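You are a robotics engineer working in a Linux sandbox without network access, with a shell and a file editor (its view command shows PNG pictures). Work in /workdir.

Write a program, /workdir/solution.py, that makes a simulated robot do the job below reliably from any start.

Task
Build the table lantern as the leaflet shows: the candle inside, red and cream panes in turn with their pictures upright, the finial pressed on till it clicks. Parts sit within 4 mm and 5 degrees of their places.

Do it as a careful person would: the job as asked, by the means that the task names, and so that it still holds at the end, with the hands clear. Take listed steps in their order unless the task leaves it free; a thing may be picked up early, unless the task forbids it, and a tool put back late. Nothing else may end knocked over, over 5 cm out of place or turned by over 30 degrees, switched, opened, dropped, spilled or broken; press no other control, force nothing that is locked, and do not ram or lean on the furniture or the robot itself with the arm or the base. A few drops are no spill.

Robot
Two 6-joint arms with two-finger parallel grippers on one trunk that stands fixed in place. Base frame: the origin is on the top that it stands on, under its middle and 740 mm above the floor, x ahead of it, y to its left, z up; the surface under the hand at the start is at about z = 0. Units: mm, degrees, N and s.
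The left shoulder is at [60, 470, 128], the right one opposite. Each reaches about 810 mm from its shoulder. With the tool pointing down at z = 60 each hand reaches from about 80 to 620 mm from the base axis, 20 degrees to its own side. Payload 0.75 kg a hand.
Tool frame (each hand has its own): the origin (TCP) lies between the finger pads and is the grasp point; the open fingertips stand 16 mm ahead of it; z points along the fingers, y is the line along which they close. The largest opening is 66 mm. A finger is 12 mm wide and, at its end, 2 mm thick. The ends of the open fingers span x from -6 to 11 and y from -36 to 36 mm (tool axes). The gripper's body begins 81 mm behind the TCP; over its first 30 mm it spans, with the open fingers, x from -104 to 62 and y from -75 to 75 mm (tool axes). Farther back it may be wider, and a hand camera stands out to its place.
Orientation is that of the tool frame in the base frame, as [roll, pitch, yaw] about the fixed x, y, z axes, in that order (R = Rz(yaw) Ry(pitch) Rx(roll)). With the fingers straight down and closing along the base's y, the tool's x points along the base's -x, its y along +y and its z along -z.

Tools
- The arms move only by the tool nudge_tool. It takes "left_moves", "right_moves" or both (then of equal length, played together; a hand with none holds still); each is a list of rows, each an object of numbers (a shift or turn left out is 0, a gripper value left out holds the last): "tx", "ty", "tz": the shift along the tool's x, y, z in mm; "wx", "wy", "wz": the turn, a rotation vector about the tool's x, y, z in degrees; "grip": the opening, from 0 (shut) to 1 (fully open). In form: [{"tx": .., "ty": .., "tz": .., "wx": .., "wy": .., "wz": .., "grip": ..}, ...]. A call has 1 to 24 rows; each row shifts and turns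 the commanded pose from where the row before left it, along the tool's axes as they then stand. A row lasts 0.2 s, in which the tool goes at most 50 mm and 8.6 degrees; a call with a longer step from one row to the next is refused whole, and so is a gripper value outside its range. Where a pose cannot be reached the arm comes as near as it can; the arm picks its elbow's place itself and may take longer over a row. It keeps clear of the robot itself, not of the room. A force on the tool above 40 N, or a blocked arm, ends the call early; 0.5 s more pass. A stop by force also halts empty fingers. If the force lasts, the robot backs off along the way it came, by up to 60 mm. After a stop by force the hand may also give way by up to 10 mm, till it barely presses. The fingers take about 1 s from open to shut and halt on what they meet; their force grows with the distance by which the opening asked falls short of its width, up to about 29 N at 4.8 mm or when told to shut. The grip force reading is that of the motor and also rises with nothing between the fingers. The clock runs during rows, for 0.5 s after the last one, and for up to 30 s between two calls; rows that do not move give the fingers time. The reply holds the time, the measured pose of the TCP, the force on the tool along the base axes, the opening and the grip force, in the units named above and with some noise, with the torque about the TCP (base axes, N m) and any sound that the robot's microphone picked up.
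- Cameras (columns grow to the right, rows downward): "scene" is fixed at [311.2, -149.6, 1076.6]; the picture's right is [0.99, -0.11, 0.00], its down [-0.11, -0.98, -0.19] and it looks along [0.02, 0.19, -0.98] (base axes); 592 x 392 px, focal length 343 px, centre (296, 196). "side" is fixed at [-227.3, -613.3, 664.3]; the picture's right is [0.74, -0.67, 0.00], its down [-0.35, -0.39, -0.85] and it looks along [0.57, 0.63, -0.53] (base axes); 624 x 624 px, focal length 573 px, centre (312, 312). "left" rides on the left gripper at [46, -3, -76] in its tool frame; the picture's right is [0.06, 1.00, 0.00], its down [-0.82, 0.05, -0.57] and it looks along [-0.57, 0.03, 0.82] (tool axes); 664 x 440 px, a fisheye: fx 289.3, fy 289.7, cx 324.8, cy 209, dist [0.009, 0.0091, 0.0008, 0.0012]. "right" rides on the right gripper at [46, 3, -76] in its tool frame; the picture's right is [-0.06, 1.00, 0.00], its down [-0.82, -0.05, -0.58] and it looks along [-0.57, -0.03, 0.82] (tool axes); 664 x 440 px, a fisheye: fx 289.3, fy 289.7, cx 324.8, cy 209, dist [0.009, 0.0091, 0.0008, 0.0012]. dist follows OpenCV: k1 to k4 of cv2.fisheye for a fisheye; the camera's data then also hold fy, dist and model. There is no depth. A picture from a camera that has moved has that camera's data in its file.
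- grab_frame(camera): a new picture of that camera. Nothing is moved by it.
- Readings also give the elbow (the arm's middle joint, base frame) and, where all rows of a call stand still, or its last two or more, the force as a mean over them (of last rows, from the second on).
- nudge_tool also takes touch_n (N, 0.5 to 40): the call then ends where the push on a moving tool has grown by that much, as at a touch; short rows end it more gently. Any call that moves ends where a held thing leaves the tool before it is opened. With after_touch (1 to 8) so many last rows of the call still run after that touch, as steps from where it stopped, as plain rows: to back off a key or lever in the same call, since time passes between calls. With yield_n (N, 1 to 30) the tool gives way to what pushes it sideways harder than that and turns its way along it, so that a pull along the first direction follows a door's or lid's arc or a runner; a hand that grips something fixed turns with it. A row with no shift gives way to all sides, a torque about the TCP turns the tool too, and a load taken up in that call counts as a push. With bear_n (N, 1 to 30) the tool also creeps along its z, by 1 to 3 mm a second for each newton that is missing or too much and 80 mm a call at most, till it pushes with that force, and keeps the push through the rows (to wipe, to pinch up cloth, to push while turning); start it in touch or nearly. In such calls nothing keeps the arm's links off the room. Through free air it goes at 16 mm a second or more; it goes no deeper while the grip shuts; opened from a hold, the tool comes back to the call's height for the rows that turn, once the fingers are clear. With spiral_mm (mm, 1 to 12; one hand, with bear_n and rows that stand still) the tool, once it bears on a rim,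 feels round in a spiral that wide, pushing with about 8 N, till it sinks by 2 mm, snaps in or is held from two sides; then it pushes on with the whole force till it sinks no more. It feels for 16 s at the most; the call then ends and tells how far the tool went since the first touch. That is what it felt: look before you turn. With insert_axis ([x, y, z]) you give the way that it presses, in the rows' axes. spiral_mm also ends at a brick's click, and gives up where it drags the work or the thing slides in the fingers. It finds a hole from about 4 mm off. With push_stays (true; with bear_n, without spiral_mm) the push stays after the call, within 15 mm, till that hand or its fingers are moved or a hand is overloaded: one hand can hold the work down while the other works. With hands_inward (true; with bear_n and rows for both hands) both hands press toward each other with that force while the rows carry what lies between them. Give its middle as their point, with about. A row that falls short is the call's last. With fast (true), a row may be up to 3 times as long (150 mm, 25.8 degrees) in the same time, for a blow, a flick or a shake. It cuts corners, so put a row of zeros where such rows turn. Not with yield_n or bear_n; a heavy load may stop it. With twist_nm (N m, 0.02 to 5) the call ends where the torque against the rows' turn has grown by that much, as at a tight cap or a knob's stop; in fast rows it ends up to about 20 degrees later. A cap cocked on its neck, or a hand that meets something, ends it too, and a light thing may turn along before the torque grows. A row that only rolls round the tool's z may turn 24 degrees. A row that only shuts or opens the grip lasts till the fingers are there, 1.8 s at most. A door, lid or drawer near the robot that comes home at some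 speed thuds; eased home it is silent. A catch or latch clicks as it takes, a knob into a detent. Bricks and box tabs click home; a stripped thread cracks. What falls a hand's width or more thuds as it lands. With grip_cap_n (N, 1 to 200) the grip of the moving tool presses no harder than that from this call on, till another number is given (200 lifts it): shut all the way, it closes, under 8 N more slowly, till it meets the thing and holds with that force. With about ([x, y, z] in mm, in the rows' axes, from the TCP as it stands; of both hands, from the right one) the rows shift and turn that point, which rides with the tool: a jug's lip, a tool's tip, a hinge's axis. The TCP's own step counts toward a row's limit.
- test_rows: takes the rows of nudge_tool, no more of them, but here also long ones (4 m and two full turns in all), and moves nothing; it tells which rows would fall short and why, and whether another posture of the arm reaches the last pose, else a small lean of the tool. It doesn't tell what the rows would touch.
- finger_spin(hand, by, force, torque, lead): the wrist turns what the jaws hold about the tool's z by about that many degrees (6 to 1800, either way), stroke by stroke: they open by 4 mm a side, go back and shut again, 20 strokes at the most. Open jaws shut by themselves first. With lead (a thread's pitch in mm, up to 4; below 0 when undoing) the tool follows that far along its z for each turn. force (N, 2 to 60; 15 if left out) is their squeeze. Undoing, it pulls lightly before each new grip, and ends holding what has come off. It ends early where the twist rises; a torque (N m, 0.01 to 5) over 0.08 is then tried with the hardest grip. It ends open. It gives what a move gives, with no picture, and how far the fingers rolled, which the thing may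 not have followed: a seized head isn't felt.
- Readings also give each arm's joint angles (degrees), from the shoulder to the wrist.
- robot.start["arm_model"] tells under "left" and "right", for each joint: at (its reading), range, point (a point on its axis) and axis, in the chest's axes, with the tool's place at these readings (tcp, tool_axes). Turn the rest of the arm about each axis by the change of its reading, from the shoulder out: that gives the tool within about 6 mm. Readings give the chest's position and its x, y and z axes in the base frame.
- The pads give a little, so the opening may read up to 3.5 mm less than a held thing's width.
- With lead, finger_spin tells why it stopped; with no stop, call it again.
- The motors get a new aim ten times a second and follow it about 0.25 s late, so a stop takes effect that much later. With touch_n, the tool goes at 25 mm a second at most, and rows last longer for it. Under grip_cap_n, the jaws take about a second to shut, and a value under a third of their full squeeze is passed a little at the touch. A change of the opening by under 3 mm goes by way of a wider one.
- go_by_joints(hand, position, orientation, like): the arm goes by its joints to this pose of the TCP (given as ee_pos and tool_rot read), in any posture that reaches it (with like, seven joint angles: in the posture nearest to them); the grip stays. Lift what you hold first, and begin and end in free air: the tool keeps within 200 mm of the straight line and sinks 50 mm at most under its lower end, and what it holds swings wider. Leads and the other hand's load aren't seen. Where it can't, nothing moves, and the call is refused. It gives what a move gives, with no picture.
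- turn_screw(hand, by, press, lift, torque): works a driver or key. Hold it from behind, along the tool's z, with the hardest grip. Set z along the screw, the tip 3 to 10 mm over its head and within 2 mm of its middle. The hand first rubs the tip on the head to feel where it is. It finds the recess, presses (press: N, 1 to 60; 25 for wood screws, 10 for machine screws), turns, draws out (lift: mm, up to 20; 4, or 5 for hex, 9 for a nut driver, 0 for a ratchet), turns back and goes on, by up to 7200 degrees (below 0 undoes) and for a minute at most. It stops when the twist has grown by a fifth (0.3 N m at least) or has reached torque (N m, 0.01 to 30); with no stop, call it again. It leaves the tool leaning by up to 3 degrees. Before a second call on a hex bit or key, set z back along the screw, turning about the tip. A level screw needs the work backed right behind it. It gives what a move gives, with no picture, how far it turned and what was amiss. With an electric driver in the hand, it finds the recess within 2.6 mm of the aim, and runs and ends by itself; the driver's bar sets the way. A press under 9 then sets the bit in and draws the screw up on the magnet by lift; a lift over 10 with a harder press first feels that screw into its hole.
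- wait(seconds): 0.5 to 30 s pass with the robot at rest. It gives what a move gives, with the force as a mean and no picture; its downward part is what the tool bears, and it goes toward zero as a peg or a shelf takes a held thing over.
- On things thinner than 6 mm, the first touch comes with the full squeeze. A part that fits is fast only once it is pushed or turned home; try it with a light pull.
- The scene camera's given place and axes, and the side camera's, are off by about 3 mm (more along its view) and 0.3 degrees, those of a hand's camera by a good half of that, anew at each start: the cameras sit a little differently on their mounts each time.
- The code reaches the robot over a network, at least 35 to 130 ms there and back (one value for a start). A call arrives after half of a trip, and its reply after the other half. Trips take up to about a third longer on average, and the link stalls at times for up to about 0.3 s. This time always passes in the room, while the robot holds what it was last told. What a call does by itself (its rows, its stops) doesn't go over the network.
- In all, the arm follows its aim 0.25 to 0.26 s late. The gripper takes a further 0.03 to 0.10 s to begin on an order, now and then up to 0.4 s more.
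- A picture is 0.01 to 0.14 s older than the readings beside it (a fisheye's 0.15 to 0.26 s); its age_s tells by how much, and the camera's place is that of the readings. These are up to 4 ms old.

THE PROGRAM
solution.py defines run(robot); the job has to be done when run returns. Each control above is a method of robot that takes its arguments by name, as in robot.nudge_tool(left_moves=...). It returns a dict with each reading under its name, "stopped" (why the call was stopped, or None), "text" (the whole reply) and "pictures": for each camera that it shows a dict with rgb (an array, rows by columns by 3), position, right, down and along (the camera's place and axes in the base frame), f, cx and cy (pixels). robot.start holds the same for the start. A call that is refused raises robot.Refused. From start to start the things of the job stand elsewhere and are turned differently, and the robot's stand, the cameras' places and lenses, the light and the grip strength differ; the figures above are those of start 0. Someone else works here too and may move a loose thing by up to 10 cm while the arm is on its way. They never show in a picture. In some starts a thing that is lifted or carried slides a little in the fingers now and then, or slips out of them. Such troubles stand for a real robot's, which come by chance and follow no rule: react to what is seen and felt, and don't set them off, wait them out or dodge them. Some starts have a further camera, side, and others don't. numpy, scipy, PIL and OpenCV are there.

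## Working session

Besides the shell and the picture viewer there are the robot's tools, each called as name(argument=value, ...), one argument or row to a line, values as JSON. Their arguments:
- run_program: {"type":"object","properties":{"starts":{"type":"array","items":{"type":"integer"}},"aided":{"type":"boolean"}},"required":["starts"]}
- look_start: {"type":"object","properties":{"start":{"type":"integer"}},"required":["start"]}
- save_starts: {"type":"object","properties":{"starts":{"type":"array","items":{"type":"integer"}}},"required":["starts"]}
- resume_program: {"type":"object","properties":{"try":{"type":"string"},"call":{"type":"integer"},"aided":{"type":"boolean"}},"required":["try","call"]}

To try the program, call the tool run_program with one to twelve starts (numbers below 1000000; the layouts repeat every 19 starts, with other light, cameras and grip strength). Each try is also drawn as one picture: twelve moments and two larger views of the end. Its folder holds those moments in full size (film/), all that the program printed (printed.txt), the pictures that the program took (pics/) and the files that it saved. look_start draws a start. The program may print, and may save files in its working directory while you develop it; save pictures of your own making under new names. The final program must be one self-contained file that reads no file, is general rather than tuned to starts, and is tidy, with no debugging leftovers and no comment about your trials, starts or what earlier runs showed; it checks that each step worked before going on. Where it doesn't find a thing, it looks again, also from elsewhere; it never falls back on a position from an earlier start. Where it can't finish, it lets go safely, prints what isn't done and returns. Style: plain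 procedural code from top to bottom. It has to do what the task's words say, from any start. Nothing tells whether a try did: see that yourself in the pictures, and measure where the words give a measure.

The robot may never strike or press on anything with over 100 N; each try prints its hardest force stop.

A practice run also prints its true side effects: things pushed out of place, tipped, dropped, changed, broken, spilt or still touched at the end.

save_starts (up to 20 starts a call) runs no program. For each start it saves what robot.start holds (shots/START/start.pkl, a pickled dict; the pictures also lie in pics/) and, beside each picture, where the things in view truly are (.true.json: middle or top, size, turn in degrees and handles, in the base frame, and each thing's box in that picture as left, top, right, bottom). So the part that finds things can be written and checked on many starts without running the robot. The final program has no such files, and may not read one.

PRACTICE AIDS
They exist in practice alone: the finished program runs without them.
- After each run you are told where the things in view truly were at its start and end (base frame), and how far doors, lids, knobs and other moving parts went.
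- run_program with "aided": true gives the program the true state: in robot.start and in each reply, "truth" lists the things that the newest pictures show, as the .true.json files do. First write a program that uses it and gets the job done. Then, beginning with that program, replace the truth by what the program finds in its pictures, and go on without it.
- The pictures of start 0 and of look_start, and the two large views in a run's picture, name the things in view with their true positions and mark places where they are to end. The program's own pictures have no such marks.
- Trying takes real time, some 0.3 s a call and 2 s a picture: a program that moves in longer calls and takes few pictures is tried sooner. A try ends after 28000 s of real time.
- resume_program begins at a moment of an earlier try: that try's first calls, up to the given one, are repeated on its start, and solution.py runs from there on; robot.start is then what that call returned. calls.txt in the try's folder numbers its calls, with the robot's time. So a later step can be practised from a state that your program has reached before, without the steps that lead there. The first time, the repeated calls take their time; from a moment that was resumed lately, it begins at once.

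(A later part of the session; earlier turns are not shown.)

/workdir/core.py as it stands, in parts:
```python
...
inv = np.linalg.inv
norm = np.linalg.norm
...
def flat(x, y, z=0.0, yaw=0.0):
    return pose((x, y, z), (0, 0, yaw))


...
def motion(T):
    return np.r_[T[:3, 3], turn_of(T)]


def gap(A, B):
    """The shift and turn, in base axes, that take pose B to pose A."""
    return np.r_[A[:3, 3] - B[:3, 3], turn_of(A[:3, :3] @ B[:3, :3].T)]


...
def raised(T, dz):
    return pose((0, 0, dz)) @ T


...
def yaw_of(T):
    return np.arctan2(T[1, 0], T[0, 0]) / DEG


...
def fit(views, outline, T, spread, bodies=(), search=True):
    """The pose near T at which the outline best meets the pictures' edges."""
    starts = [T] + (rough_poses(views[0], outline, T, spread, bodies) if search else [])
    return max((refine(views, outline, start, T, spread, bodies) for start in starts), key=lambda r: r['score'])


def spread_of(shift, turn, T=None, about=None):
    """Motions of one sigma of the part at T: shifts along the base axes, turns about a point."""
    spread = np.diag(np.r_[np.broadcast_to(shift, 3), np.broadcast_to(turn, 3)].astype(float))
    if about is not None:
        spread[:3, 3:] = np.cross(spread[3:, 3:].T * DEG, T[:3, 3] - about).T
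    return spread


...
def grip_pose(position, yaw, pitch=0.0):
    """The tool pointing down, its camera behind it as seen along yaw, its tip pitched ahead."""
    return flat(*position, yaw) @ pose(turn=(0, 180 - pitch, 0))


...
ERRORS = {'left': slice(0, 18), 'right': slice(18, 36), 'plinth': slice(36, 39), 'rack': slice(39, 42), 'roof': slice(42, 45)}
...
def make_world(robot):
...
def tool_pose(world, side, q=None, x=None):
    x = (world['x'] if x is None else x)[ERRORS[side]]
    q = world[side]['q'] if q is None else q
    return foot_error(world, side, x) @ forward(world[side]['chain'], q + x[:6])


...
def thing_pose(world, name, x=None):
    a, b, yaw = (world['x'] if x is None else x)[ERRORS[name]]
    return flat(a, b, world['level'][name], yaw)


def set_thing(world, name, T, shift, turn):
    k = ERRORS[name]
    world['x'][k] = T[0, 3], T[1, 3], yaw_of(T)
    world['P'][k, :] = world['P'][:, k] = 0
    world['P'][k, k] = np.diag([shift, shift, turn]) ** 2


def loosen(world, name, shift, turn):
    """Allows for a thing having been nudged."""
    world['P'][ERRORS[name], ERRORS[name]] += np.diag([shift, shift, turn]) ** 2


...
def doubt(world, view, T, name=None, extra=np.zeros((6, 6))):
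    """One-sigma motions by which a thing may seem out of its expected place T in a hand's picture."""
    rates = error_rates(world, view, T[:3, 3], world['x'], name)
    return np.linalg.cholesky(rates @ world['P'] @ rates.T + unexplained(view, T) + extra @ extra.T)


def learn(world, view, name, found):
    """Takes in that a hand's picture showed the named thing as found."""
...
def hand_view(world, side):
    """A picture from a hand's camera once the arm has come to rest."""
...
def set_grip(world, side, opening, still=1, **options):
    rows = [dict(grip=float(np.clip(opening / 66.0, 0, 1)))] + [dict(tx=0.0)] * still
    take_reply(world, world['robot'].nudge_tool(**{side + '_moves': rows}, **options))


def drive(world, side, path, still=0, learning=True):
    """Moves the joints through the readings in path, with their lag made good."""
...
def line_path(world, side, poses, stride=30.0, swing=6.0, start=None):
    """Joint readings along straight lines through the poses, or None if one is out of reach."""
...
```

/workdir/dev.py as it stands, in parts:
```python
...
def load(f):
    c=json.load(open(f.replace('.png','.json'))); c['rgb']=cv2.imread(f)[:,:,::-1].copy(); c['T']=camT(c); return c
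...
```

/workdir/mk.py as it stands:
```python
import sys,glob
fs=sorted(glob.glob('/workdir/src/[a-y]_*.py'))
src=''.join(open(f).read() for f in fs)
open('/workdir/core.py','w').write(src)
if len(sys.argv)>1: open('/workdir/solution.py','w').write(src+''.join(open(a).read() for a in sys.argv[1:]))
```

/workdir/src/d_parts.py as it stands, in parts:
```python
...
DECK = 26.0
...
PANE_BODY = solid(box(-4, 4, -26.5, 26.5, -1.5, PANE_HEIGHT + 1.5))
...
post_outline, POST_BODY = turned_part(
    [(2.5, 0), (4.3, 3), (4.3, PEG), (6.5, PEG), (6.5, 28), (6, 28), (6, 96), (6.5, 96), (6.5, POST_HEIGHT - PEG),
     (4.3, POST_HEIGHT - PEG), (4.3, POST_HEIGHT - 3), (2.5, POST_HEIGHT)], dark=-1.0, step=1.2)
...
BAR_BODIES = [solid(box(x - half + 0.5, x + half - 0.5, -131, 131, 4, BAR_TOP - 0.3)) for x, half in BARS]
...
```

View /workdir/start0/pics/000_scene.png

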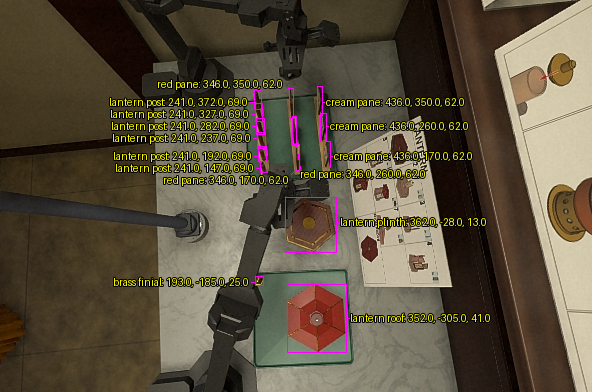

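View /workdir/start0/pics/000_side.png

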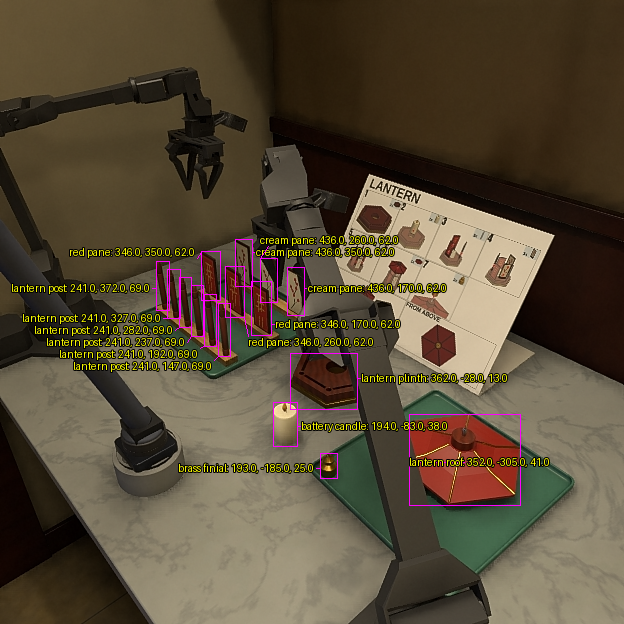

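```bash
cd /workdir; cat > lay.py <<'E'
from dv import *
def things(s):
    out={}
    for f in sorted(glob.glob(f'shots/{s}/pics/*.true.json')):
        for t in json.load(open(f))['things']:
            key=(t['name'],tuple(np.round(t['centre'][:2])))
            out[key]=t
    return list(out.values())
def layout(s):
    th=things(s);L={}
    for n,k in [('lantern plinth','plinth'),('lantern roof','roof'),('battery candle','candle'),('brass finial','finial')]:
        a=[t for t in th if t['name']==n]
        L[k]=flat(*a[0]['centre'][:2],a[0]['foot_top_z'][0],a[0]['yaw']) if a else None
    red=sorted([t for t in th if t['name']=='red pane'],key=lambda t:t['centre'][1])
    if len(red)==3:
        d=np.array(red[2]['centre'])-red[0]['centre']
        L['rack']=flat(*red[1]['centre'][:2],0,np.degrees(np.arctan2(-d[0],d[1])))
    return L
if __name__=='__main__':
    for s in range(19):
        L=layout(s);st=pickle.load(open(f'shots/{s}/start.pkl','rb'))
        sl=np.array(st['arm_model']['left']['point'][1]);sr=np.array(st['arm_model']['right']['point'][1])
        f=lambda T:'(%4.0f %4.0f %2.0f %4.0f)'%(*T[:3,3],yaw_of(T)) if T is not None else 'None'
        print(s,*[k[:3]+f(L.get(k)) for k in('rack','plinth','roof','candle','finial')],'dL %.0f dR %.0f'%(norm(L['plinth'][:2,3]-sl[:2]),norm(L['plinth'][:2,3]-sr[:2])),sl,st['right_ee_pos'])
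E
python3 lay.py; python3 -c "
import pickle
st=pickle.load(open('shots/0/start.pkl','rb'));print(st['arm_model']['left']);print(st['text'][:1500])"
```

```text
0 rac( 346  260  0    0) pli( 362  -28  0  -86) roo( 352 -305  5  -93) can( 194  -83  0  151) fin( 193 -185  5   65) dL 582 dR 535 [ 60. 470.   0.] [289.2, 5.3, 215.0]
1 rac( 346  260  0    0) pli( 329   -9  0  -79) roo( 320 -324  5  123) can( 139 -270  0   69) fin( 456  -95  0    2) dL 549 dR 534 [ 60. 470.   0.] [395.4, -470.5, 203.5]
2 rac( 346  310  0    0) pli( 356   37  0   84) roo( 346 -262  5  -98) can( 235  111  0   91) fin( 189 -346  5 -125) dL 525 dR 587 [ 60. 470.   0.] [395.4, -470.4, 203.1]
3 rac( 290  255  0    2) pli( 289   -9  0  -88) roo( 285 -301  5  -46) can( 119   41  0   50) fin( 119 -317  0  167) dL 531 dR 515 [ 60. 470.   0.] [288.0, -16.5, 215.4]
4 rac( 396  310  0    0) pli( 367   33  0  -64) roo( 425 -219  5  100) can( 164   56  0   98) fin( 201 -138  0   74) dL 534 dR 589 [ 60. 470.   0.] [395.6, -470.4, 203.6]
5 rac( 296  260  0    0) pli( 292  -24  0  -98) roo( 323 -280  5  -90) can(  -4 -183  0  149) fin(  71 -139  0   82) dL 546 dR 503 [ 60. 470.   0.] [395.2, -469.2, 203.0]
6 rac( 296  260  0    0) pli( 229  -12  0  -20) roo( 323 -280  5  -90) can( -12 -195  0 -121) fin( 204 -281  5   78) dL 511 dR 488 [ 60. 470.   0.] [289.0, 0.7, 216.2]
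7 rac( 246  260  0    0) pli( 252   -3  0  174) roo( 273 -280  5  -90) can(  53  -82  0   32) fin(  20 -293  0  -38) dL 510 dR 505 [ 60. 470.   0.] [395.5, -469.9, 203.2]
8 rac( 274  256  0    2) pli( 260  -19  0    1) roo( 323 -280  5  -90) can(  90 -164  0 -127) fin( 111 -299  0 -130) dL 528 dR 493 [ 60. 470.   0.] [288.3, 8.5, 218.8]
9 rac( 246  260  0    0) pli( 272  -28  0  -81) roo( 273 -280  5  -90) can(  56 -157  0 -116) fin(  81  -48  0  145) dL 541 dR 490 [ 60. 470.   0.] [395.6, -469.3, 203.6]
10 rac( 346  260  0    0) pli( 385    3  0   87) roo( 375 -347  5  179) can( 122 -240  0   74) fin( 158   43  0  -41) dL 569 dR 574 [ 60. 470.   0.] [289.0, -6.5, 215.9]
11 rac( 346  310  0    0) pli( 173   41  0  -29) roo( 373 -230  5  -90) can( 239 -129  5 -109) fin(  11 -154  0   60) dL 444 dR 523 [ 60. 470.   0.] [395.6, -469.9, 203.2]
12 rac( 346  310  0    0) pli( 356   37  0  -92) roo( 355 -248  5  -97) can( 204 -277  5  103) fin( 219  -55  0    9) dL 525 dR 587 [ 60. 470.   0.] [395.3, -469.2, 203.4]
13 rac( 285  258  0    2) pli( 197  -17  0  106) roo( 323 -280  5  -90) can( 357   -7  0   83) fin(  85 -242  0   30) dL 506 dR 473 [ 60. 470.   0.] [289.2, -1.7, 216.1]
14 rac( 346  310  0    0) pli( 184   33  0  -25) roo( 373 -230  5  -90) can( 143 -148  0   14) fin( 388   76  0   88) dL 454 dR 518 [ 60. 470.   0.] [395.4, -469.0, 203.3]
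15 rac( 296  310  0    0) pli( 263   35  0  100) roo( 327 -275  5   86) can( 185 -327  5   40) fin(  96 -104  0  140) dL 480 dR 544 [ 60. 470.   0.] [395.3, -469.5, 203.1]
16 rac( 338  309  0    3) pli( 338   37  0  -85) roo( 274 -213  5   -2) can( 177   47  0   89) fin( 177 -323  5  147) dL 515 dR 578 [ 60. 470.   0.] [288.6, -10.5, 215.8]
17 rac( 296  260  0    0) pli( 186   14  0 -175) roo( 323 -280  5  -90) can( 348   37  0  -66) fin(  81 -129  0  168) dL 473 dR 500 [ 60. 470.   0.] [394.9, -470.0, 203.3]
18 rac( 346  260  0    0) pli( 255  -26  0   79) roo( 373 -280  5  -90) can( 134 -190  0   10) fin( 255 -288  5 -143) dL 533 dR 485 [ 60. 470.   0.] [289.0, -6.1, 216.4]
{'at': [21.7, -9.08, 0.0, 92.63, -0.07, 97.2, 21.63], 'range': [[-175.0, 175.0], [-104.0, 70.0], [0.0, 0.0], [2.0, 178.0], [-175.0, 175.0], [-105.0, 126.0], [-175.0, 175.0]], 'point': [[60.0, 470.0, -48.0], [60.0, 470.0, 0.0], [60.0, 470.0, 0.0], [70.6, 465.8, 305.7], [255.3, 392.3, 328.2], [347.6, 355.5, 339.4], [346.4, 356.2, 234.7]], 'axis': [[0.0, 0.0, -1.0], [0.3698, 0.9291, 0.0], [0.0, 0.0, 0.0], [0.3698, 0.9291, 0.0], [-0.9232, 0.3675, -0.1125], [0.3697, 0.9292, 0.0013], [0.0116, -0.006, 0.9999]], 'slides': [False, False, False, False, False, False, False], 'tcp': [345.3, 356.7, 139.7], 'tool_axes': [[-0.9999, 0.0004, 0.0108], [0.0005, 1.0, 0.006], [-0.0108, 0.006, -0.9999]]}
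time: 0.0
left_ee_pos: [345.3, 356.8, 267.7]
left_tool_rot: [179.7, -0.6, -180.0]
left_contact_force: [-0.2, 0.0, 0.3]
left_wrist_torque: [0.02, 0.02, -0.01]
left_width: 66.0
left_finger_force: 0.1
left_joint angles: [21.7, -9.1, 0.0, 92.6, -0.1, 97.2, 21.6]
left_elbow: [71.3, 465.9, 433.9]
right_ee_pos: [289.2, 5.3, 215.0]
right_tool_rot: [-179.1, -0.5, -179.9]
right_contact_force: [1.1, 2.2, 0.8]
right_wrist_torque: [-0.05, 0.04, 0.0]
right_width: 66.0
right_finger_force: 0.0
right_joint angles: [64.2, 45.6, 0.0, 20.9, 0.1, 114.5, 64.1]
right_elbow: [170.9, -239.1, 295.1]
chest position: [-0.1, -0.1, 128.1]
chest axes: [[1.0, 0.0, 0.0], [0.0, 1.0, 0.0], [0.0, 0.0, 1.0]]
```

```bash
cd /workdir; mkdir -p exp; cat > exp/base.py <<'E'

import pickle
np.set_printoptions(precision=2,suppress=True,linewidth=200)
LOG=[]
def truth(r,name,near=None):
    t=[a for a in r['truth'] if a['name']==name]
    if near is not None: t.sort(key=lambda a:norm(np.array(a['centre'][:2])-near[:2]))
    return t[0] if t else None
def tpose(r,name,near=None):
    t=truth(r,name,near);return flat(*t['centre'][:2],t['foot_top_z'][0],t['yaw'])
def go(w,h,T,tol=3.0,stride=30,n=6):
    drive(w,h,line_path(w,h,[T],stride),1)
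    for k in range(n):
        e=gap(T,tool_pose(w,h))
        if norm(e[:3])<tol: break
        drive(w,h,line_path(w,h,[T]))
    print('go',h,T[:3,3],k,gap(tool_pose(w,h),T),w['reply']['stopped'],w['reply'][h+'_contact_force'],[(k,v) for k,v in w['reply'].items() if 'sound' in k or 'leant' in k])
def keep(v,tag,out):
    LOG.append(dict(tag=tag,v={k:a for k,a in v.items() if k not in('light','ridges','rgb')},rgb=v['rgb'].astype(np.uint8),out=out))
def see(w,h,names,tag=''):
    v=hand_view(w,h);out={}
    for name in names:
        T=thing_pose(w,name)
        f=fit([v],{'plinth':plinth_outline,'rack':rack_outline}[name],T,1.5*doubt(w,v,T,name),w['bodies'])
        g=gap(f['T'],T)
        if f['share']>.6 and f['count']>60: learn(w,v,name,f)
        print(' see',len(LOG),name,'%.2f %d'%(f['share'],f['count']),g,w['x'][ERRORS[name]],w['x'][ERRORS[h]][:9])
        out[name]=f
    keep(v,tag,out)
    return v,out
def run(robot):
    try: run2(robot)
    finally: pickle.dump(LOG,open('log.pkl','wb'))
E
cat > exp/e1.py <<'E'
def run2(robot):
    if norm(np.array(truth(robot.start,'lantern plinth')['centre'][:2])-(362,-28))<5: expA(robot)
    else: expB(robot)
def expA(robot):
    w=make_world(robot)
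    K=flat(346,260,0,0)
    set_thing(w,'plinth',tpose(robot.start,'lantern plinth'),4,1);set_thing(w,'rack',K,4,1)
    w['bodies']=[(PANE_BODY,K@flat(x,y,5)) for x in(0,90) for y in(-90,0,90)]+[(POST_BODY,K@flat(-105,y,7)) for y in np.arange(6)*45-112.5]
    go(w,'right',grip_pose((300,-350,230),0),20)
    h='left'
    for a in [((300,300,230),0),((300,200,210),-60),((310,60,200),-60,10),((320,50,150),-120,10),((300,20,150),-10,20)]:
        go(w,h,grip_pose(*a),5);see(w,h,['plinth','rack'],'cal')
    P=thing_pose(w,'plinth');set_grip(w,h,0)
    go(w,h,grip_pose((*P[:2,3],80),-58,20),2);see(w,h,['plinth'],'above')
    go(w,h,grip_pose((*(P[:2,3]+(-2,3)),36),-58,20),2,10);see(w,h,['plinth'],'in')
    for a in (.25,.5,.75,1):
        go(w,h,grip_pose((*(P[:2,3]*(1-a)+a*np.array([280,20])),36),-58,20),4,5,2)
        print(truth(w['reply'],'lantern plinth'))
    go(w,h,grip_pose((288,14,38),-58,20),3,5);go(w,h,grip_pose((288,14,120),-58,20),3,15);set_grip(w,h,66)
    loosen(w,'plinth',50,5);set_thing(w,'plinth',tpose(robot.grab_frame(camera='scene'),'lantern plinth'),3,2)
    go(w,h,grip_pose((270,50,170),-58,0));see(w,h,['plinth'],'moved')
    for n,(y,top) in enumerate([(-112.5,132.5),(-67.5,124)]):
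        go(w,h,grip_pose((241,260+y,260),-60,20),5)
        go(w,h,grip_pose((241,260+y,175),-60,20),2);v,o=see(w,h,['rack'],'over')
        post=thing_pose(w,'rack')@flat(-105,y,7);w['bodies'].pop(6)
        f=fit([v],post_outline,post,spread_of([2,2,.7],[.7,.7,.01]),[(b,thing_pose(w,'rack')) for b in BAR_BODIES]);print('post',f['share'],f['count'],gap(f['T'],post));LOG[-1]['out']['post']=f
        post=f['T'];grasp=flat(0,0,0,-60)@grip_pose((-2,0,top),0,20);set_grip(w,h,30)
        go(w,h,post@raised(grasp,20),1.5);go(w,h,post@grasp,1.0,10);see(w,h,['rack'],'at')
        set_grip(w,h,0,3);print('width',w[h]['opening'],w['reply'][h+'_finger_force'])
        v,o=see(w,h,['rack'],'gripped');inhand=inv(v['tool'])@post
        go(w,h,raised(post@grasp,30),3,8);go(w,h,raised(post@grasp,135),5)
        def held(tag,names=[]):
            nonlocal inhand
            v,o=see(w,h,names,tag);T=v['tool']@inhand
            f=fit([v],post_outline,T,spread_of(1.0,[2,2,.01],T,v['tool'][:3,3]));LOG[-1]['out']['post']=f
            new=inv(v['tool'])@f['T'];print(' held %.2f %d'%(f['share'],f['count']),motion(inv(inhand)@new),motion(new@grasp),np.sqrt((f['spread']**2).sum(1)));inhand=new
            return o
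        held('held')
        go(w,h,grip_pose((280,20,250),-60,20),5);held('held')
        if n==0:
            go(w,'right',grip_pose((300,-140,200),85,55),10);see(w,'right',[],'obs');go(w,'right',grip_pose((300,-350,230),0),20)
        P=thing_pose(w,'plinth');hole=flat(0,0,DECK,60*n)@flat(66,0);hole=hole@flat(0,0,0,-yaw_of(P@hole))
        for dz in (30,6):
            go(w,h,raised(P@hole,dz)@inv(inhand),1.0,15);P=held('hole',['plinth'])['plinth']['T']
        for dz in (2,0,-2,-4,-6,-8,-10,-12,-14,-16):
            drive(w,h,line_path(w,h,[raised(P@hole,dz)@inv(inhand)]),0,learning=dz>0)
            print(dz,motion(inv(P@hole)@tool_pose(w,h)@inhand),w['reply'][h+'_contact_force'],w['reply']['text'][-100:] if 'sound' in w['reply']['text'] else '')
        held('in',['plinth'])
        set_grip(w,h,30,2);go(w,h,raised(tool_pose(w,h),40),5,10);see(w,h,['plinth'],'after');print(truth(w['reply'],'lantern post',(P@hole)[:3,3]))
        go(w,h,grip_pose((280,20,260),-60,20),5)
def expB(robot):
    w=make_world(robot);w['bodies']=[]
    set_thing(w,'plinth',tpose(robot.start,'lantern plinth'),1,1)
    R=tpose(robot.start,'lantern roof');F=tpose(robot.start,'brass finial');C=tpose(robot.start,'battery candle');P=thing_pose(w,'plinth')
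    h='right'
    for a in [((250,-150,220),70),((240,-60,170),70,10),((250,-30,150),130,10),((220,-40,150),10,10)]:
        go(w,h,grip_pose(*a),5);see(w,h,['plinth'],'cal')
    # candle
    go(w,h,grip_pose((*C[:2,3],160),70,10));see(w,h,[],'candle');go(w,h,grip_pose((*C[:2,3],100),70,10),2);see(w,h,[],'candle')
    go(w,h,grip_pose((*C[:2,3],C[2,3]+48),70,10),1.5,10);set_grip(w,h,0,3);print('width',w[h]['opening']);see(w,h,[],'candle')
    go(w,h,grip_pose((*C[:2,3],140),70,10));go(w,h,grip_pose((*P[:2,3],140),70,10));see(w,h,['plinth'],'candle held');go(w,h,grip_pose((*P[:2,3],82),70,10),1);see(w,h,['plinth'],'candle held')
    for z in range(76,52,-3):
        drive(w,h,line_path(w,h,[grip_pose((*P[:2,3],z),70,10)]),0,learning=False);print(z,tool_pose(w,h)[:3,3]-P[:3,3],w['reply'][h+'_contact_force'])
    set_grip(w,h,66,2);go(w,h,grip_pose((*P[:2,3],180),70,10),5,15);see(w,h,['plinth'],'candle in');print(truth(w['reply'],'battery candle'))
    # roof
    for a in [((*(R[:2,3]-(40,0)),200),0,0),((*R[:2,3],150),90,10),((*R[:2,3],120),40,10)]:
        go(w,h,grip_pose(*a),2);see(w,h,[],'roof')
    go(w,h,grip_pose((*R[:2,3],R[2,3]+61),40,10),1.5,10);see(w,h,[],'roof');set_grip(w,h,0,3);print('width',w[h]['opening']);see(w,h,[],'roof')
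    go(w,h,grip_pose((*R[:2,3],120),40,10),3,10);see(w,h,[],'roof held')
    go(w,h,grip_pose((300,-150,300),60,10),5);see(w,h,[],'roof held')
    go(w,h,grip_pose((300,-80,280),80,50),5);see(w,h,[],'roof held')
    go(w,'left',grip_pose((300,200,230),-90,40),10);see(w,'left',[],'under');go(w,'left',grip_pose((300,110,190),-90,65),10);see(w,'left',[],'under')
    go(w,'left',grip_pose((300,250,260),-90,20),10)
    go(w,h,grip_pose((300,-150,300),60,10),5);go(w,h,grip_pose((*R[:2,3],120),40,10),3);see(w,h,[],'roof held')
    go(w,h,grip_pose((*R[:2,3],R[2,3]+61),40,10),1.5,6,2);set_grip(w,h,66,2);go(w,h,grip_pose((*R[:2,3],170),40,10),3);see(w,h,[],'roof');R=tpose(w['reply'],'lantern roof');print(truth(w['reply'],'lantern roof'))
    # finial
    go(w,h,grip_pose((*F[:2,3],170),70,10));see(w,h,[],'finial');go(w,h,grip_pose((*F[:2,3],70),70,10),2);see(w,h,[],'finial')
    go(w,h,grip_pose((*F[:2,3],F[2,3]+21),70,10),1.5,10);see(w,h,[],'finial');set_grip(w,h,0,3);print('width',w[h]['opening']);see(w,h,[],'finial')
    go(w,h,grip_pose((*F[:2,3],170),70,10));go(w,h,grip_pose((*R[:2,3],170),40,10));see(w,h,[],'finial held')
    go(w,h,grip_pose((*R[:2,3],R[2,3]+21+80),40,10),1);see(w,h,[],'finial held')
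    for z in range(74,44,-2):
        drive(w,h,line_path(w,h,[grip_pose((*R[:2,3],R[2,3]+21+z),40,10)]),0,learning=False);print(z,tool_pose(w,h)[:3,3]-R[:3,3]-(0,0,21),w['reply'][h+'_contact_force'],w['reply']['stopped'],[k for k in w['reply'] if not k.startswith(('left','right','chest'))])
    print(w['reply']['text']);see(w,h,[],'finial on');set_grip(w,h,66,2);go(w,h,grip_pose((*R[:2,3],170),40,10),3);see(w,h,[],'roof');print(truth(w['reply'],'brass finial'))
E
python3 mk.py exp/base.py exp/e1.py; python3 -c "
from lay import *
print([t for t in things(15) if 'pane' not in t['name'] and 'post' not in t['name']])"
```

```text
[{'name': 'lantern plinth', 'centre': [263.0, 35.0, 13.0], 'size': [176.0, 152.0, 26.0], 'yaw': 100.0, 'tilt': 0, 'foot_top_z': [0.0, 26.0], 'box': [247, 318, 326, 388]}, {'name': 'battery candle', 'centre': [185.0, -327.0, 43.0], 'size': [38.0, 38.0, 75.0], 'yaw': 40.0, 'tilt': 0, 'foot_top_z': [5.0, 80.0], 'box': [386, 460, 411, 496]}, {'name': 'lantern roof', 'centre': [327.0, -275.0, 41.0], 'size': [192.0, 166.0, 71.0], 'yaw': 86.0, 'tilt': 0, 'foot_top_z': [5.0, 76.0], 'box': [376, 380, 438, 460]}, {'name': 'brass finial', 'centre': [96.0, -104.0, 20.0], 'size': [26.0, 26.0, 39.0], 'yaw': 140.0, 'tilt': 0, 'foot_top_z': [0.0, 39.0], 'box': [266, 430, 280, 449]}]
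```

run_program(
  starts=[0,15],
  aided=true,
)

```text
start 0: the program crashed; ended at 106 s after 81 calls; force stops 3, the hardest at 43 N; side effects: ln post6 is still touched; picture: runs/006_start0/film.png
truly, at the start (base frame, mm): lantern plinth middle [362.0, -28.0, 13.0], turned -86.0 degrees; battery candle middle [194.0, -83.0, 38.0], turned 151.0 degrees; lantern post middle [241.0, 372.0, 69.0], turned -90.0 degrees; red pane middle [346.0, 350.0, 62.0], turned -90.0 degrees; lantern post middle [241.0, 327.0, 69.0], turned -90.0 degrees; cream pane middle [436.0, 350.0, 62.0], turned -90.0 degrees; lantern post middle [241.0, 282.0, 69.0], turned -90.0 degrees; red pane middle [346.0, 260.0, 62.0], turned -90.0 degrees; lantern post middle [241.0, 237.0, 69.0], turned -90.0 degrees; cream pane middle [436.0, 260.0, 62.0], turned -90.0 degrees; lantern post middle [241.0, 192.0, 69.0], turned -90.0 degrees; red pane middle [346.0, 170.0, 62.0], turned -90.0 degrees; lantern post middle [241.0, 147.0, 69.0], turned -90.0 degrees; cream pane middle [436.0, 170.0, 62.0], turned -90.0 degrees; lantern roof middle [352.0, -305.0, 41.0], turned -93.0 degrees; brass finial middle [193.0, -185.0, 25.0], turned 65.0 degrees
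truly, at the end (base frame, mm): lantern plinth middle [353.0, -20.0, 13.0], turned -84.0 degrees; battery candle middle [194.0, -83.0, 38.0], turned 151.0 degrees; lantern post middle [241.0, 372.0, 69.0], turned -90.0 degrees; red pane middle [346.0, 350.0, 62.0], turned -90.0 degrees; lantern post middle [241.0, 327.0, 69.0], turned -90.0 degrees; cream pane middle [436.0, 350.0, 62.0], turned -90.0 degrees; lantern post middle [241.0, 282.0, 69.0], turned -90.0 degrees; red pane middle [346.0, 260.0, 62.0], turned -90.0 degrees; lantern post middle [241.0, 237.0, 69.0], turned -90.0 degrees; cream pane middle [436.0, 260.0, 62.0], turned -90.0 degrees; lantern post middle [241.0, 192.0, 69.0], turned -90.0 degrees; red pane middle [346.0, 170.0, 62.0], turned -90.0 degrees; lantern post middle [280.0, 18.0, 180.0], turned -90.0 degrees; cream pane middle [436.0, 170.0, 62.0], turned -90.0 degrees; lantern roof middle [352.0, -305.0, 41.0], turned -93.0 degrees; brass finial middle [193.0, -185.0, 25.0], turned 65.0 degrees
0.13  0.04 -0.07  0.18] None [0.2, 0.2, 1.4] []
 see 8 rack 0.77 84 [ 0.02  0.69 -0.01  0.16  0.1   0.  ] [345.58 260.29   0.34] [-0.76 -0.03 -0.41  1.78  1.47 -2.28  1.13  0.48  0.59]
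post 0.7391304347826086 184 [-0.72 -1.46  0.4   0.04 -0.27  0.  ]
go left [238.79 147.33 159.89] 1 [-0.39  0.14 -0.95  0.1  -0.34 -0.29] None [-2.7, 5.2, -3.8] []
go left [238.88 147.34 139.89] 0 [ 0.81  0.07  0.42  0.15 -0.24 -0.12] None [0.3, -0.5, 4.4] []
 see 9 rack 0.75 106 [-0.59  0.88  0.54  0.12  0.13  0.03] [345.47 260.45   0.33] [-0.75 -0.05 -0.43  1.78  1.5  -2.28  1.17  0.37  0.66]
width 7.5 28.7
 see 10 rack 0.75 108 [-0.56  0.67  0.29  0.14  0.16 -0.  ] [345.44 260.54   0.32] [-0.75 -0.06 -0.44  1.79  1.51 -2.28  1.2   0.31  0.7 ]
go left [238.88 147.34 169.89] 1 [ 0.05 -0.98  1.37 -0.06 -0.09 -0.08] None [-0.1, 0.3, 3.5] []
go left [238.88 147.34 274.89] 0 [-2.4  -1.75 -0.95 -0.08  0.19 -0.17] None [-2.2, 5.8, -5.8] []
 held 0.83 167 [-0.15  1.23  0.72 -0.05  0.22  0.  ] [ 0.57  0.14 -2.13  0.4  -0.13 -0.11] [0.17 0.23 0.52 0.21 0.15 0.01]
go left [280.  20. 250.] 0 [-1.42 -0.64 -0.2   0.2  -0.12  0.28] None [-3.9, 10.0, -5.1] []
 held 0.77 167 [ 0.44 -0.15 -0.12 -0.05 -0.14 -0.  ] [ 0.53  0.23 -1.99  0.31 -0.25 -0.07] [0.19 0.24 0.51 0.22 0.15 0.01]
go right [ 300. -140.  200.] 0 [-1.9  -1.7   3.6   0.39 -0.15  0.14] None [-4.3, -3.2, -0.9] []
go right [ 300. -350.  230.] 0 [-0.1 -0.  -1.   0.3 -0.2  0.1] None [-3.8, -2.5, -3.3] []
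Traceback (most recent call last):
  File "solution.py", line 788, in run
    try: run2(robot)
         ~~~~^^^^^^^
  File "solution.py", line 791, in run2
    if norm(np.array(truth(robot.start,'lantern plinth')['centre'][:2])-(362,-28))<5: expA(robot)
                                                                                      ~~~~^^^^^^^
  File "solution.py", line 833, in expA
    go(w,h,raised(P@hole,dz)@inv(inhand),1.0,15);P=held('hole',['plinth'])['plinth']['T']
    ~~^^^^^^^^^^^^^^^^^^^^^^^^^^^^^^^^^^^^^^^^^^
  File "solution.py", line 768, in go
    drive(w,h,line_path(w,h,[T],stride),1)
    ~~~~~^^^^^^^^^^^^^^^^^^^^^^^^^^^^^^^^^
  File "solution.py", line 718, in drive
    path = np.array([arm['q']] + list(path))
                                 ~~~~^^^^^^
TypeError: 'NoneType' object is not iterable

start 15: the program ran to its end; ended at 170 s after 142 calls; force stops 0; side effects: none; picture: runs/006_start15/film.png
truly, at the start (base frame, mm): lantern plinth middle [263.0, 35.0, 13.0], turned 100.0 degrees; battery candle middle [185.0, -327.0, 43.0], turned 40.0 degrees; lantern post middle [191.0, 422.0, 69.0], turned -90.0 degrees; red pane middle [296.0, 400.0, 62.0], turned -90.0 degrees; lantern post middle [191.0, 377.0, 69.0], turned -90.0 degrees; cream pane middle [386.0, 400.0, 62.0], turned -90.0 degrees; lantern post middle [191.0, 332.0, 69.0], turned -90.0 degrees; red pane middle [296.0, 310.0, 62.0], turned -90.0 degrees; lantern post middle [191.0, 287.0, 69.0], turned -90.0 degrees; cream pane middle [386.0, 310.0, 62.0], turned -90.0 degrees; lantern post middle [191.0, 242.0, 69.0], turned -90.0 degrees; red pane middle [296.0, 220.0, 62.0], turned -90.0 degrees; lantern post middle [191.0, 197.0, 69.0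], turned -90.0 degrees; cream pane middle [386.0, 220.0, 62.0], turned -90.0 degrees; lantern roof middle [327.0, -275.0, 41.0], turned 86.0 degrees; brass finial middle [96.0, -104.0, 20.0], turned 140.0 degrees
truly, at the end (base frame, mm): lantern plinth middle [263.0, 35.0, 13.0], turned 100.0 degrees; battery candle middle [264.0, 36.0, 48.0], turned 39.0 degrees; lantern post middle [191.0, 422.0, 69.0], turned -90.0 degrees; red pane middle [296.0, 400.0, 62.0], turned -90.0 degrees; lantern post middle [191.0, 377.0, 69.0], turned -90.0 degrees; cream pane middle [386.0, 400.0, 62.0], turned -90.0 degrees; lantern post middle [191.0, 332.0, 69.0], turned -90.0 degrees; red pane middle [296.0, 310.0, 62.0], turned -90.0 degrees; lantern post middle [191.0, 287.0, 69.0], turned -90.0 degrees; cream pane middle [386.0, 310.0, 62.0], turned -90.0 degrees; lantern post middle [191.0, 242.0, 69.0], turned -90.0 degrees; red pane middle [296.0, 220.0, 62.0], turned -90.0 degrees; lantern post middle [191.0, 197.0, 69.0], turned -90.0 degrees; cream pane middle [386.0, 220.0, 62.0], turned -90.0 degrees; lantern roof middle [326.0, -274.0, 41.0], turned 87.0 degrees; brass finial middle [326.0, -274.0, 83.0], turned 107.0 degrees
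6.] 1 [ 0.36  0.45  0.39 -0.16 -0.23 -0.28] None [-4.6, -4.0, -3.8] []
74 [-0.25 -0.57 74.87] [0.8, 0.5, 2.6] None ['stopped', 'text', 'time', 'truth', 'pictures']
72 [ 0.43 -0.15 72.47] [-0.1, 0.8, 3.7] None ['stopped', 'text', 'time', 'truth', 'pictures']
70 [ 0.62 -0.05 72.37] [0.0, 0.1, 8.0] None ['stopped', 'text', 'time', 'truth', 'pictures']
68 [ 0.91  0.15 72.29] [0.4, -0.9, 13.5] None ['stopped', 'text', 'time', 'truth', 'pictures']
66 [ 0.91  0.15 72.2 ] [-2.5, -1.5, 16.7] None ['stopped', 'text', 'time', 'truth', 'pictures']
64 [ 1.66  0.69 66.11] [2.8, 2.0, 3.8] None ['stopped', 'text', 'time', 'truth', 'pictures']
62 [ 1.25  0.4  64.21] [2.2, 1.2, 4.2] None ['stopped', 'text', 'time', 'truth', 'pictures']
60 [ 1.13  0.21 61.7 ] [2.0, 1.5, 3.5] None ['stopped', 'text', 'time', 'truth', 'pictures']
58 [ 1.12  0.42 60.51] [0.7, 0.5, 5.3] None ['stopped', 'text', 'time', 'truth', 'pictures']
56 [ 1.51  0.12 59.51] [0.9, 0.0, 9.4] None ['stopped', 'text', 'time', 'heard', 'truth', 'pictures']
54 [ 1.51  0.12 59.42] [-4.2, -2.2, 18.6] None ['stopped', 'text', 'time', 'truth', 'pictures']
52 [ 1.6   0.24 59.43] [-4.9, -3.1, 20.4] None ['stopped', 'text', 'time', 'truth', 'pictures']
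50 [ 1.69  0.24 58.85] [-6.7, -4.5, 23.4] None ['stopped', 'text', 'time', 'truth', 'pictures']
48 [ 2.07  0.46 58.07] [-6.8, -5.8, 23.7] None ['stopped', 'text', 'time', 'truth', 'pictures']
46 [ 2.36  0.67 57.59] [-8.1, -7.1, 25.2] None ['stopped', 'text', 'time', 'truth', 'pictures']
time: 163.1
left_ee_pos: [301.6, 251.1, 261.2]
left_tool_rot: [179.7, 19.1, 89.9]
left_contact_force: [-0.3, 0.9, -1.2]
left_wrist_torque: [0.03, 0.01, 0.01]
left_width: 65.9
left_finger_force: 0.1
left_joint angles: [32.5, -13.8, 0.0, 100.7, 16.0, 82.7, -58.1]
left_elbow: [48.1, 477.1, 434.0]
right_ee_pos: [328.1, -275.3, 84.5]
right_tool_rot: [-179.8, 10.1, -137.5]
right_contact_force: [-8.1, -7.1, 25.2]
right_wrist_torque: [-0.22, 0.24, 0.01]
right_width: 23.7
right_finger_force: 32.4
right_joint angles: [35.3, -4.2, 0.0, 124.4, 1.4, 49.9, -8.0]
right_elbow: [90.1, -448.0, 432.0]
right joints allow a turn about the tool's z of: [180.0, -160.0]
chest position: [0.1, -0.0, 128.1]
chest axes: [[1.0, 0.0, 0.0002], [0.0, 1.0, -0.0002], [-0.0002, 0.0002, 1.0]]
go right [ 328. -273.  170.] 1 [-0.8   1.55  1.44  0.21 -0.13  0.32] None [-3.9, -2.5, -2.6] []
{'name': 'brass finial', 'centre': [326.0, -274.0, 83.0], 'size': [26.0, 26.0, 39.0], 'yaw': 107.0, 'tilt': 0, 'foot_top_z': [63.0, 102.0]}
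```

```bash
cd /workdir; ls runs
```

```text
002_start1
003_start14
004_start14
005_start14
006_start0
006_start15
```

```bash
cd /workdir; head -c 7000 runs/006_start0/printed.txt; echo; echo ======; grep -v '^go' runs/006_start15/printed.txt | head -40; grep -n -i "heard\|click" -r runs/006_start15/calls.txt | head
```

```text
go right [ 300. -350.  230.] 0 [-3.5  0.2  2.1  1.2  0.1 -0.1] None [4.6, 2.5, 2.4] []
go left [300. 300. 230.] 0 [-1.5 -0.1  1.1 -0.2  0.1  0. ] None [6.4, -4.4, 4.0] []
 see 0 plinth 1.00 303 [20.74  1.93 -8.01  0.93 -2.09  1.77] [361.47 -30.21 -85.4 ] [-0.42 -0.34 -0.22  1.77  1.62 -1.54  0.23  0.19 -0.18]
 see 0 rack 0.91 316 [-4.18 -3.14  2.83 -0.04 -0.03  0.65] [344.33 257.83   0.31] [-0.82 -0.12 -0.05  1.8   1.16 -2.33  0.35  0.23  0.01]
go left [300. 200. 210.] 0 [ 1.2   0.06  1.28  0.2  -0.85 -0.07] None [-4.7, 5.0, -2.8] []
 see 1 plinth 0.99 479 [-0.73  1.51 -0.53  0.17 -0.33 -0.08] [361.35 -28.52 -85.72] [-0.91 -0.09 -0.12  1.93  1.25 -2.47  0.78  0.5   0.2 ]
 see 1 rack 0.85 182 [ 0.23  3.72 -0.13  0.18  0.29  0.03] [345.07 258.8    0.33] [-0.68 -0.07 -0.16  1.87  1.22 -2.2   1.03  0.93  0.48]
go left [310.  60. 200.] 0 [-1.43  1.04  0.37  0.58 -0.29 -0.08] None [-4.5, 8.4, -2.7] []
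 see 2 plinth 1.00 386 [-0.25 -0.18  0.35  0.01 -0.15  0.03] [361.42 -29.48 -85.73] [-0.76 -0.05 -0.18  1.92  1.24 -2.32  0.99  0.95  0.48]
 see 2 rack 0.80 40 [-0.46 -0.43 -0.93 -0.2   0.18  0.24] [345.25 258.84   0.31] [-0.76 -0.05 -0.18  1.92  1.24 -2.32  0.99  0.95  0.48]
go left [320.  50. 150.] 0 [-0.11  1.4  -0.9   0.31 -0.11  0.18] None [-6.5, 6.4, -2.4] []
 see 3 plinth 1.00 357 [ 0.12  0.19 -0.16  0.02 -0.23  0.12] [361.17 -29.22 -85.69] [-0.77 -0.08 -0.18  1.95  1.3  -2.33  1.08  0.83  0.4 ]
 see 3 rack 1.00 11 [-1.09 -0.3  -0.48 -0.07 -0.05 -0.07] [344.99 259.01   0.31] [-0.77 -0.08 -0.18  1.95  1.3  -2.33  1.08  0.83  0.4 ]
go left [300.  20. 150.] 0 [ 0.07  1.6  -3.14  0.27 -0.01  0.07] None [-3.3, 9.4, -2.3] []
 see 4 plinth 1.00 422 [ 0.19  0.34 -0.29  0.08 -0.05 -0.06] [361.18 -29.19 -85.7 ] [-0.74 -0.09 -0.21  1.91  1.32 -2.28  1.08  0.77  0.39]
 see 4 rack 0.91 103 [-0.87  2.14 -0.07  0.05  0.22  0.05] [345.34 259.69   0.25] [-0.69 -0.03 -0.3   1.77  1.34 -2.29  1.04  0.62  0.41]
go left [361.18 -29.45  80.  ] 2 [ 1.19 -0.78 -0.98  0.13  0.08 -0.1 ] None [0.5, -1.5, -2.6] []
 see 5 plinth 0.99 245 [ 0.14  0.05  0.21 -0.04 -0.18  0.01] [361.17 -29.46 -85.76] [-0.69 -0.02 -0.34  1.78  1.39 -2.28  1.06  0.56  0.46]
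go left [359.18 -26.45  36.  ] 0 [ 1.85 -0.21 -0.1  -0.31 -0.29  0.36] None [0.8, -2.0, 3.1] []
 see 6 plinth 0.97 152 [-0.12  0.24  0.06 -0.01 -0.2   0.11] [361.07 -29.41 -85.73] [-0.69 -0.03 -0.39  1.79  1.47 -2.26  1.13  0.47  0.57]
go left [340.89 -17.09  36.  ] 1 [ 7.15  1.52  3.61 -0.65 -0.45  0.44] None [5.3, -3.3, 2.7] []
{'name': 'lantern plinth', 'centre': [360.0, -25.0, 13.0], 'size': [176.0, 152.0, 26.0], 'yaw': -86.0, 'tilt': 0, 'foot_top_z': [0.0, 26.0]}
go left [320.59  -4.73  36.  ] 1 [ 5.44  0.83  8.87 -0.48 -0.65  0.29] None [1.9, 6.4, 23.4] []
{'name': 'lantern plinth', 'centre': [351.0, -18.0, 13.0], 'size': [176.0, 152.0, 26.0], 'yaw': -86.0, 'tilt': 0, 'foot_top_z': [0.0, 26.0]}
go left [300.3    7.64  36.  ] 1 [ 3.4  -1.32  8.75 -0.91 -0.47  0.31] None [5.6, 2.8, 30.3] []
{'name': 'lantern plinth', 'centre': [351.0, -17.0, 13.0], 'size': [176.0, 152.0, 26.0], 'yaw': -86.0, 'tilt': 0, 'foot_top_z': [0.0, 26.0]}
go left [280.  20.  36.] 1 [-2.69 -3.38  8.37 -0.65 -0.28 -0.56] stopped in row 1 (left hand): the force on the tool passed its limit at 43 N (the readings are from after the stop); the commanded pose is now the measured one [-1.8, 1.0, -0.8] []
{'name': 'lantern plinth', 'centre': [351.0, -17.0, 13.0], 'size': [176.0, 152.0, 26.0], 'yaw': -86.0, 'tilt': 0, 'foot_top_z': [0.0, 26.0]}
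go left [288.  14.  38.] 5 [-0.89 -3.11  6.85 -0.91 -0.43  0.02] None [0.1, -4.2, 9.2] []
go left [288.  14. 120.] 2 [-2.25  0.68 -1.1   0.17  0.52 -0.1 ] None [4.3, -10.0, -1.4] []
go left [270.  50. 170.] 0 [-0.66 -0.45 -0.63  0.15  0.42  0.2 ] None [-4.6, 9.5, -3.4] []
 see 7 plinth 1.00 367 [-0.88 -1.52 -0.11  0.05 -0.12 -0.18] [352.59 -20.94 -84.1 ] [-0.75 -0.04 -0.39  1.79  1.47 -2.26  1.15  0.43  0.54]
go left [241.  147.5 260. ] 0 [-0.33  2.46  1.45 -1.04  0.12 -0.07] None [3.6, -7.7, 3.9] []
go left [241.  147.5 175. ] 4 [ 0.61 -0.38 -0.13  0.04 -0.07  0.18] None [0.2, 0.2, 1.4] []
 see 8 rack 0.77 84 [ 0.02  0.69 -0.01  0.16  0.1   0.  ] [345.58 260.29   0.34] [-0.76 -0.03 -0.41  1.78  1.47 -2.28  1.13  0.48  0.59]
post 0.7391304347826086 184 [-0.72 -1.46  0.4   0.04 -0.27  0.  ]
go left [238.79 147.33 159.89] 1 [-0.39  0.14 -0.95  0.1  -0.34 -0.29] None [-2.7, 5.2, -3.8] []
go left [238.88 147.34 139.89] 0 [ 0.81  0.07  0.42  0.15 -0.24 -0.12] None [0.3, -0.5, 4.4] []
 see 9 rack 0.75 106 [-0.59  0.88  0.54  0.12  0.13  0.03] [345.47 260.45   0.33] [-0.75 -0.05 -0.43  1.78  1.5  -2.28  1.17  0.37  0.66]
width 7.5 28.7
 see 10 rack 0.75 108 [-0.56  0.67  0.29  0.14  0.16 -0.  ] [345.44 260.54   0.32] [-0.75 -0.06 -0.44  1.79  1.51 -2.28  1.2   0.31  0.7 ]
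go left [238.88 147.34 169.89] 1 [ 0.05 -0.98  1.37 -0.06 -0.09 -0.08] None [-0.1, 0.3, 3.5] []
go left [238.88 147.34 274.89] 0 [-2.4  -1.75 -0.95 -0.08  0.19 -0.17] None [-2.2, 5.8, -5.8] []
 held 0.83 167 [-0.15  1.23  0.72 -0.05  0.22  0.  ] [ 0.57  0.14 -2.13  0.4  -0.13 -0.11] [0.17 0.23 0.52 0.21 0.15 0.01]
go left [280.  20. 250.] 0 [-1.42 -0.64 -0.2   0.2  -0.12  0.28] None [-3.9, 10.0, -5.1] []
 held 0.77 167 [ 0.44 -0.15 -0.12 -0.05 -0.14 -0.  ] [ 0.53  0.23 -1.99  0.31 -0.25 -0.07] [0.19 0.24 0.51 0.22 0.15 0.01]
go right [ 300. -140.  200.] 0 [-1.9  -1.7   3.6   0.39 -0.15  0.14] None [-4.3, -3.2, -0.9] []
go right [ 300. -350.  230.] 0 [-0.1 -0.  -1.   0.3 -0.2  0.1] None [-3.8, -2.5, -3.3] []
Traceback (most recent call last):
  File "solution.py", line 788, in run
    try: run2(robot)
         ~~~~^^^^^^^
  File "solution.py", line 791, in run2
    if norm(np.array(truth(robot.start,'lantern plinth')['centre'][:2])-(362,-28))<5: expA(robot)
                                                                                      ~~~~^^^^^^^
  File "solution.py", line 833, in expA
    go(w,h,raised(P@hole,dz)@inv(inhand),1.0,15);P=held('hole',['plinth'])['plinth']['T']
    ~~^^^^^^^^^^^^^^^^^^^^^^^^^^^^^^^^^^^^^^^^^^
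  File "solution.py", line 768, in go
    drive(w,h,line_path(w,h,[T],stride),1)
    ~~~~~^^^^^^^^^^^^^^^^^^^^^^^^^^^^^^^^^
  File "solution.py", line 718, in drive
    path = np.array([arm['q']] + list(path))
                                 ~~~~^^^^^^
TypeError: 'NoneType' object is not iterable

======
 see 0 plinth 0.99 395 [-13.83  -9.74  -1.22  -1.25   0.82   3.  ] [263.03  34.94 100.48] [-0.05  0.21  0.06 -0.03 -1.63  2.44  0.09 -0.03  0.16]
 see 1 plinth 1.00 396 [ 2.47 -2.19 -1.15 -0.29  0.07 -0.11] [263.06  34.99 100.23] [ 0.36  0.14  0.02 -0.25 -1.64  3.14  0.09 -0.23  0.32]
 see 2 plinth 0.99 380 [ 4.29  3.01  0.39  0.34 -0.24 -0.13] [263.12  35.22  99.81] [ 0.47  0.06  0.11 -0.45 -1.35  3.71  1.33  0.73  1.43]
 see 3 plinth 0.98 363 [-2.61 -1.31 -1.   -0.28  0.54  0.08] [263.1   35.14  99.94] [ 0.47  0.02  0.13 -0.68 -1.35  3.67  1.66  0.74  1.78]
width 36.3
 see 7 plinth 0.65 306 [-0.07 -0.57 -0.04 -0.12 -0.03  0.02] [263.1   35.12  99.95] [ 0.47 -0.    0.18 -0.68 -1.4   3.67  1.66  0.76  1.82]
 see 8 plinth 0.63 275 [ 0.29 -0.97  0.18 -0.12  0.03 -0.09] [263.1   35.14  99.92] [ 0.51 -0.    0.12 -0.74 -1.36  3.74  1.72  0.64  1.99]
76 [ 0.45  0.61 76.53] [0.5, 1.9, 3.3]
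73 [ 0.34  0.62 73.63] [0.5, 2.0, 3.1]
70 [ 0.52 -0.17 70.23] [1.5, 2.6, 6.6]
67 [ 0.52 -0.17 70.03] [-0.5, -1.7, 10.1]
64 [ 0.61 -0.37 69.84] [0.2, -0.4, 14.9]
61 [ 0.06 -0.15 61.04] [1.0, 0.5, 2.5]
58 [ 0.76 -0.36 57.13] [0.0, 1.9, 3.4]
55 [ 0.64 -0.56 55.63] [-0.2, -1.3, 5.2]
 see 9 plinth 0.94 265 [ 0.02 -0.1   0.16 -0.09  0.    0.05] [263.11  35.15  99.92] [ 0.51 -0.    0.12 -0.74 -1.37  3.74  1.72  0.64  1.99]
{'name': 'battery candle', 'centre': [264.0, 36.0, 48.0], 'size': [38.0, 38.0, 75.0], 'yaw': 39.0, 'tilt': 0, 'foot_top_z': [10.0, 85.0]}
width 33.3
{'name': 'lantern roof', 'centre': [328.0, -273.0, 41.0], 'size': [192.0, 166.0, 71.0], 'yaw': 87.0, 'tilt': 0, 'foot_top_z': [5.0, 76.0]}
width 23.5
74 [-0.25 -0.57 74.87] [0.8, 0.5, 2.6] None ['stopped', 'text', 'time', 'truth', 'pictures']
72 [ 0.43 -0.15 72.47] [-0.1, 0.8, 3.7] None ['stopped', 'text', 'time', 'truth', 'pictures']
70 [ 0.62 -0.05 72.37] [0.0, 0.1, 8.0] None ['stopped', 'text', 'time', 'truth', 'pictures']
68 [ 0.91  0.15 72.29] [0.4, -0.9, 13.5] None ['stopped', 'text', 'time', 'truth', 'pictures']
66 [ 0.91  0.15 72.2 ] [-2.5, -1.5, 16.7] None ['stopped', 'text', 'time', 'truth', 'pictures']
64 [ 1.66  0.69 66.11] [2.8, 2.0, 3.8] None ['stopped', 'text', 'time', 'truth', 'pictures']
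62 [ 1.25  0.4  64.21] [2.2, 1.2, 4.2] None ['stopped', 'text', 'time', 'truth', 'pictures']
60 [ 1.13  0.21 61.7 ] [2.0, 1.5, 3.5] None ['stopped', 'text', 'time', 'truth', 'pictures']
58 [ 1.12  0.42 60.51] [0.7, 0.5, 5.3] None ['stopped', 'text', 'time', 'truth', 'pictures']
56 [ 1.51  0.12 59.51] [0.9, 0.0, 9.4] None ['stopped', 'text', 'time', 'heard', 'truth', 'pictures']
54 [ 1.51  0.12 59.42] [-4.2, -2.2, 18.6] None ['stopped', 'text', 'time', 'truth', 'pictures']
52 [ 1.6   0.24 59.43] [-4.9, -3.1, 20.4] None ['stopped', 'text', 'time', 'truth', 'pictures']
50 [ 1.69  0.24 58.85] [-6.7, -4.5, 23.4] None ['stopped', 'text', 'time', 'truth', 'pictures']
48 [ 2.07  0.46 58.07] [-6.8, -5.8, 23.7] None ['stopped', 'text', 'time', 'truth', 'pictures']
46 [ 2.36  0.67 57.59] [-8.1, -7.1, 25.2] None ['stopped', 'text', 'time', 'truth', 'pictures']
time: 163.1
left_ee_pos: [301.6, 251.1, 261.2]
left_tool_rot: [179.7, 19.1, 89.9]
left_contact_force: [-0.3, 0.9, -1.2]
left_wrist_torque: [0.03, 0.01, 0.01]
```

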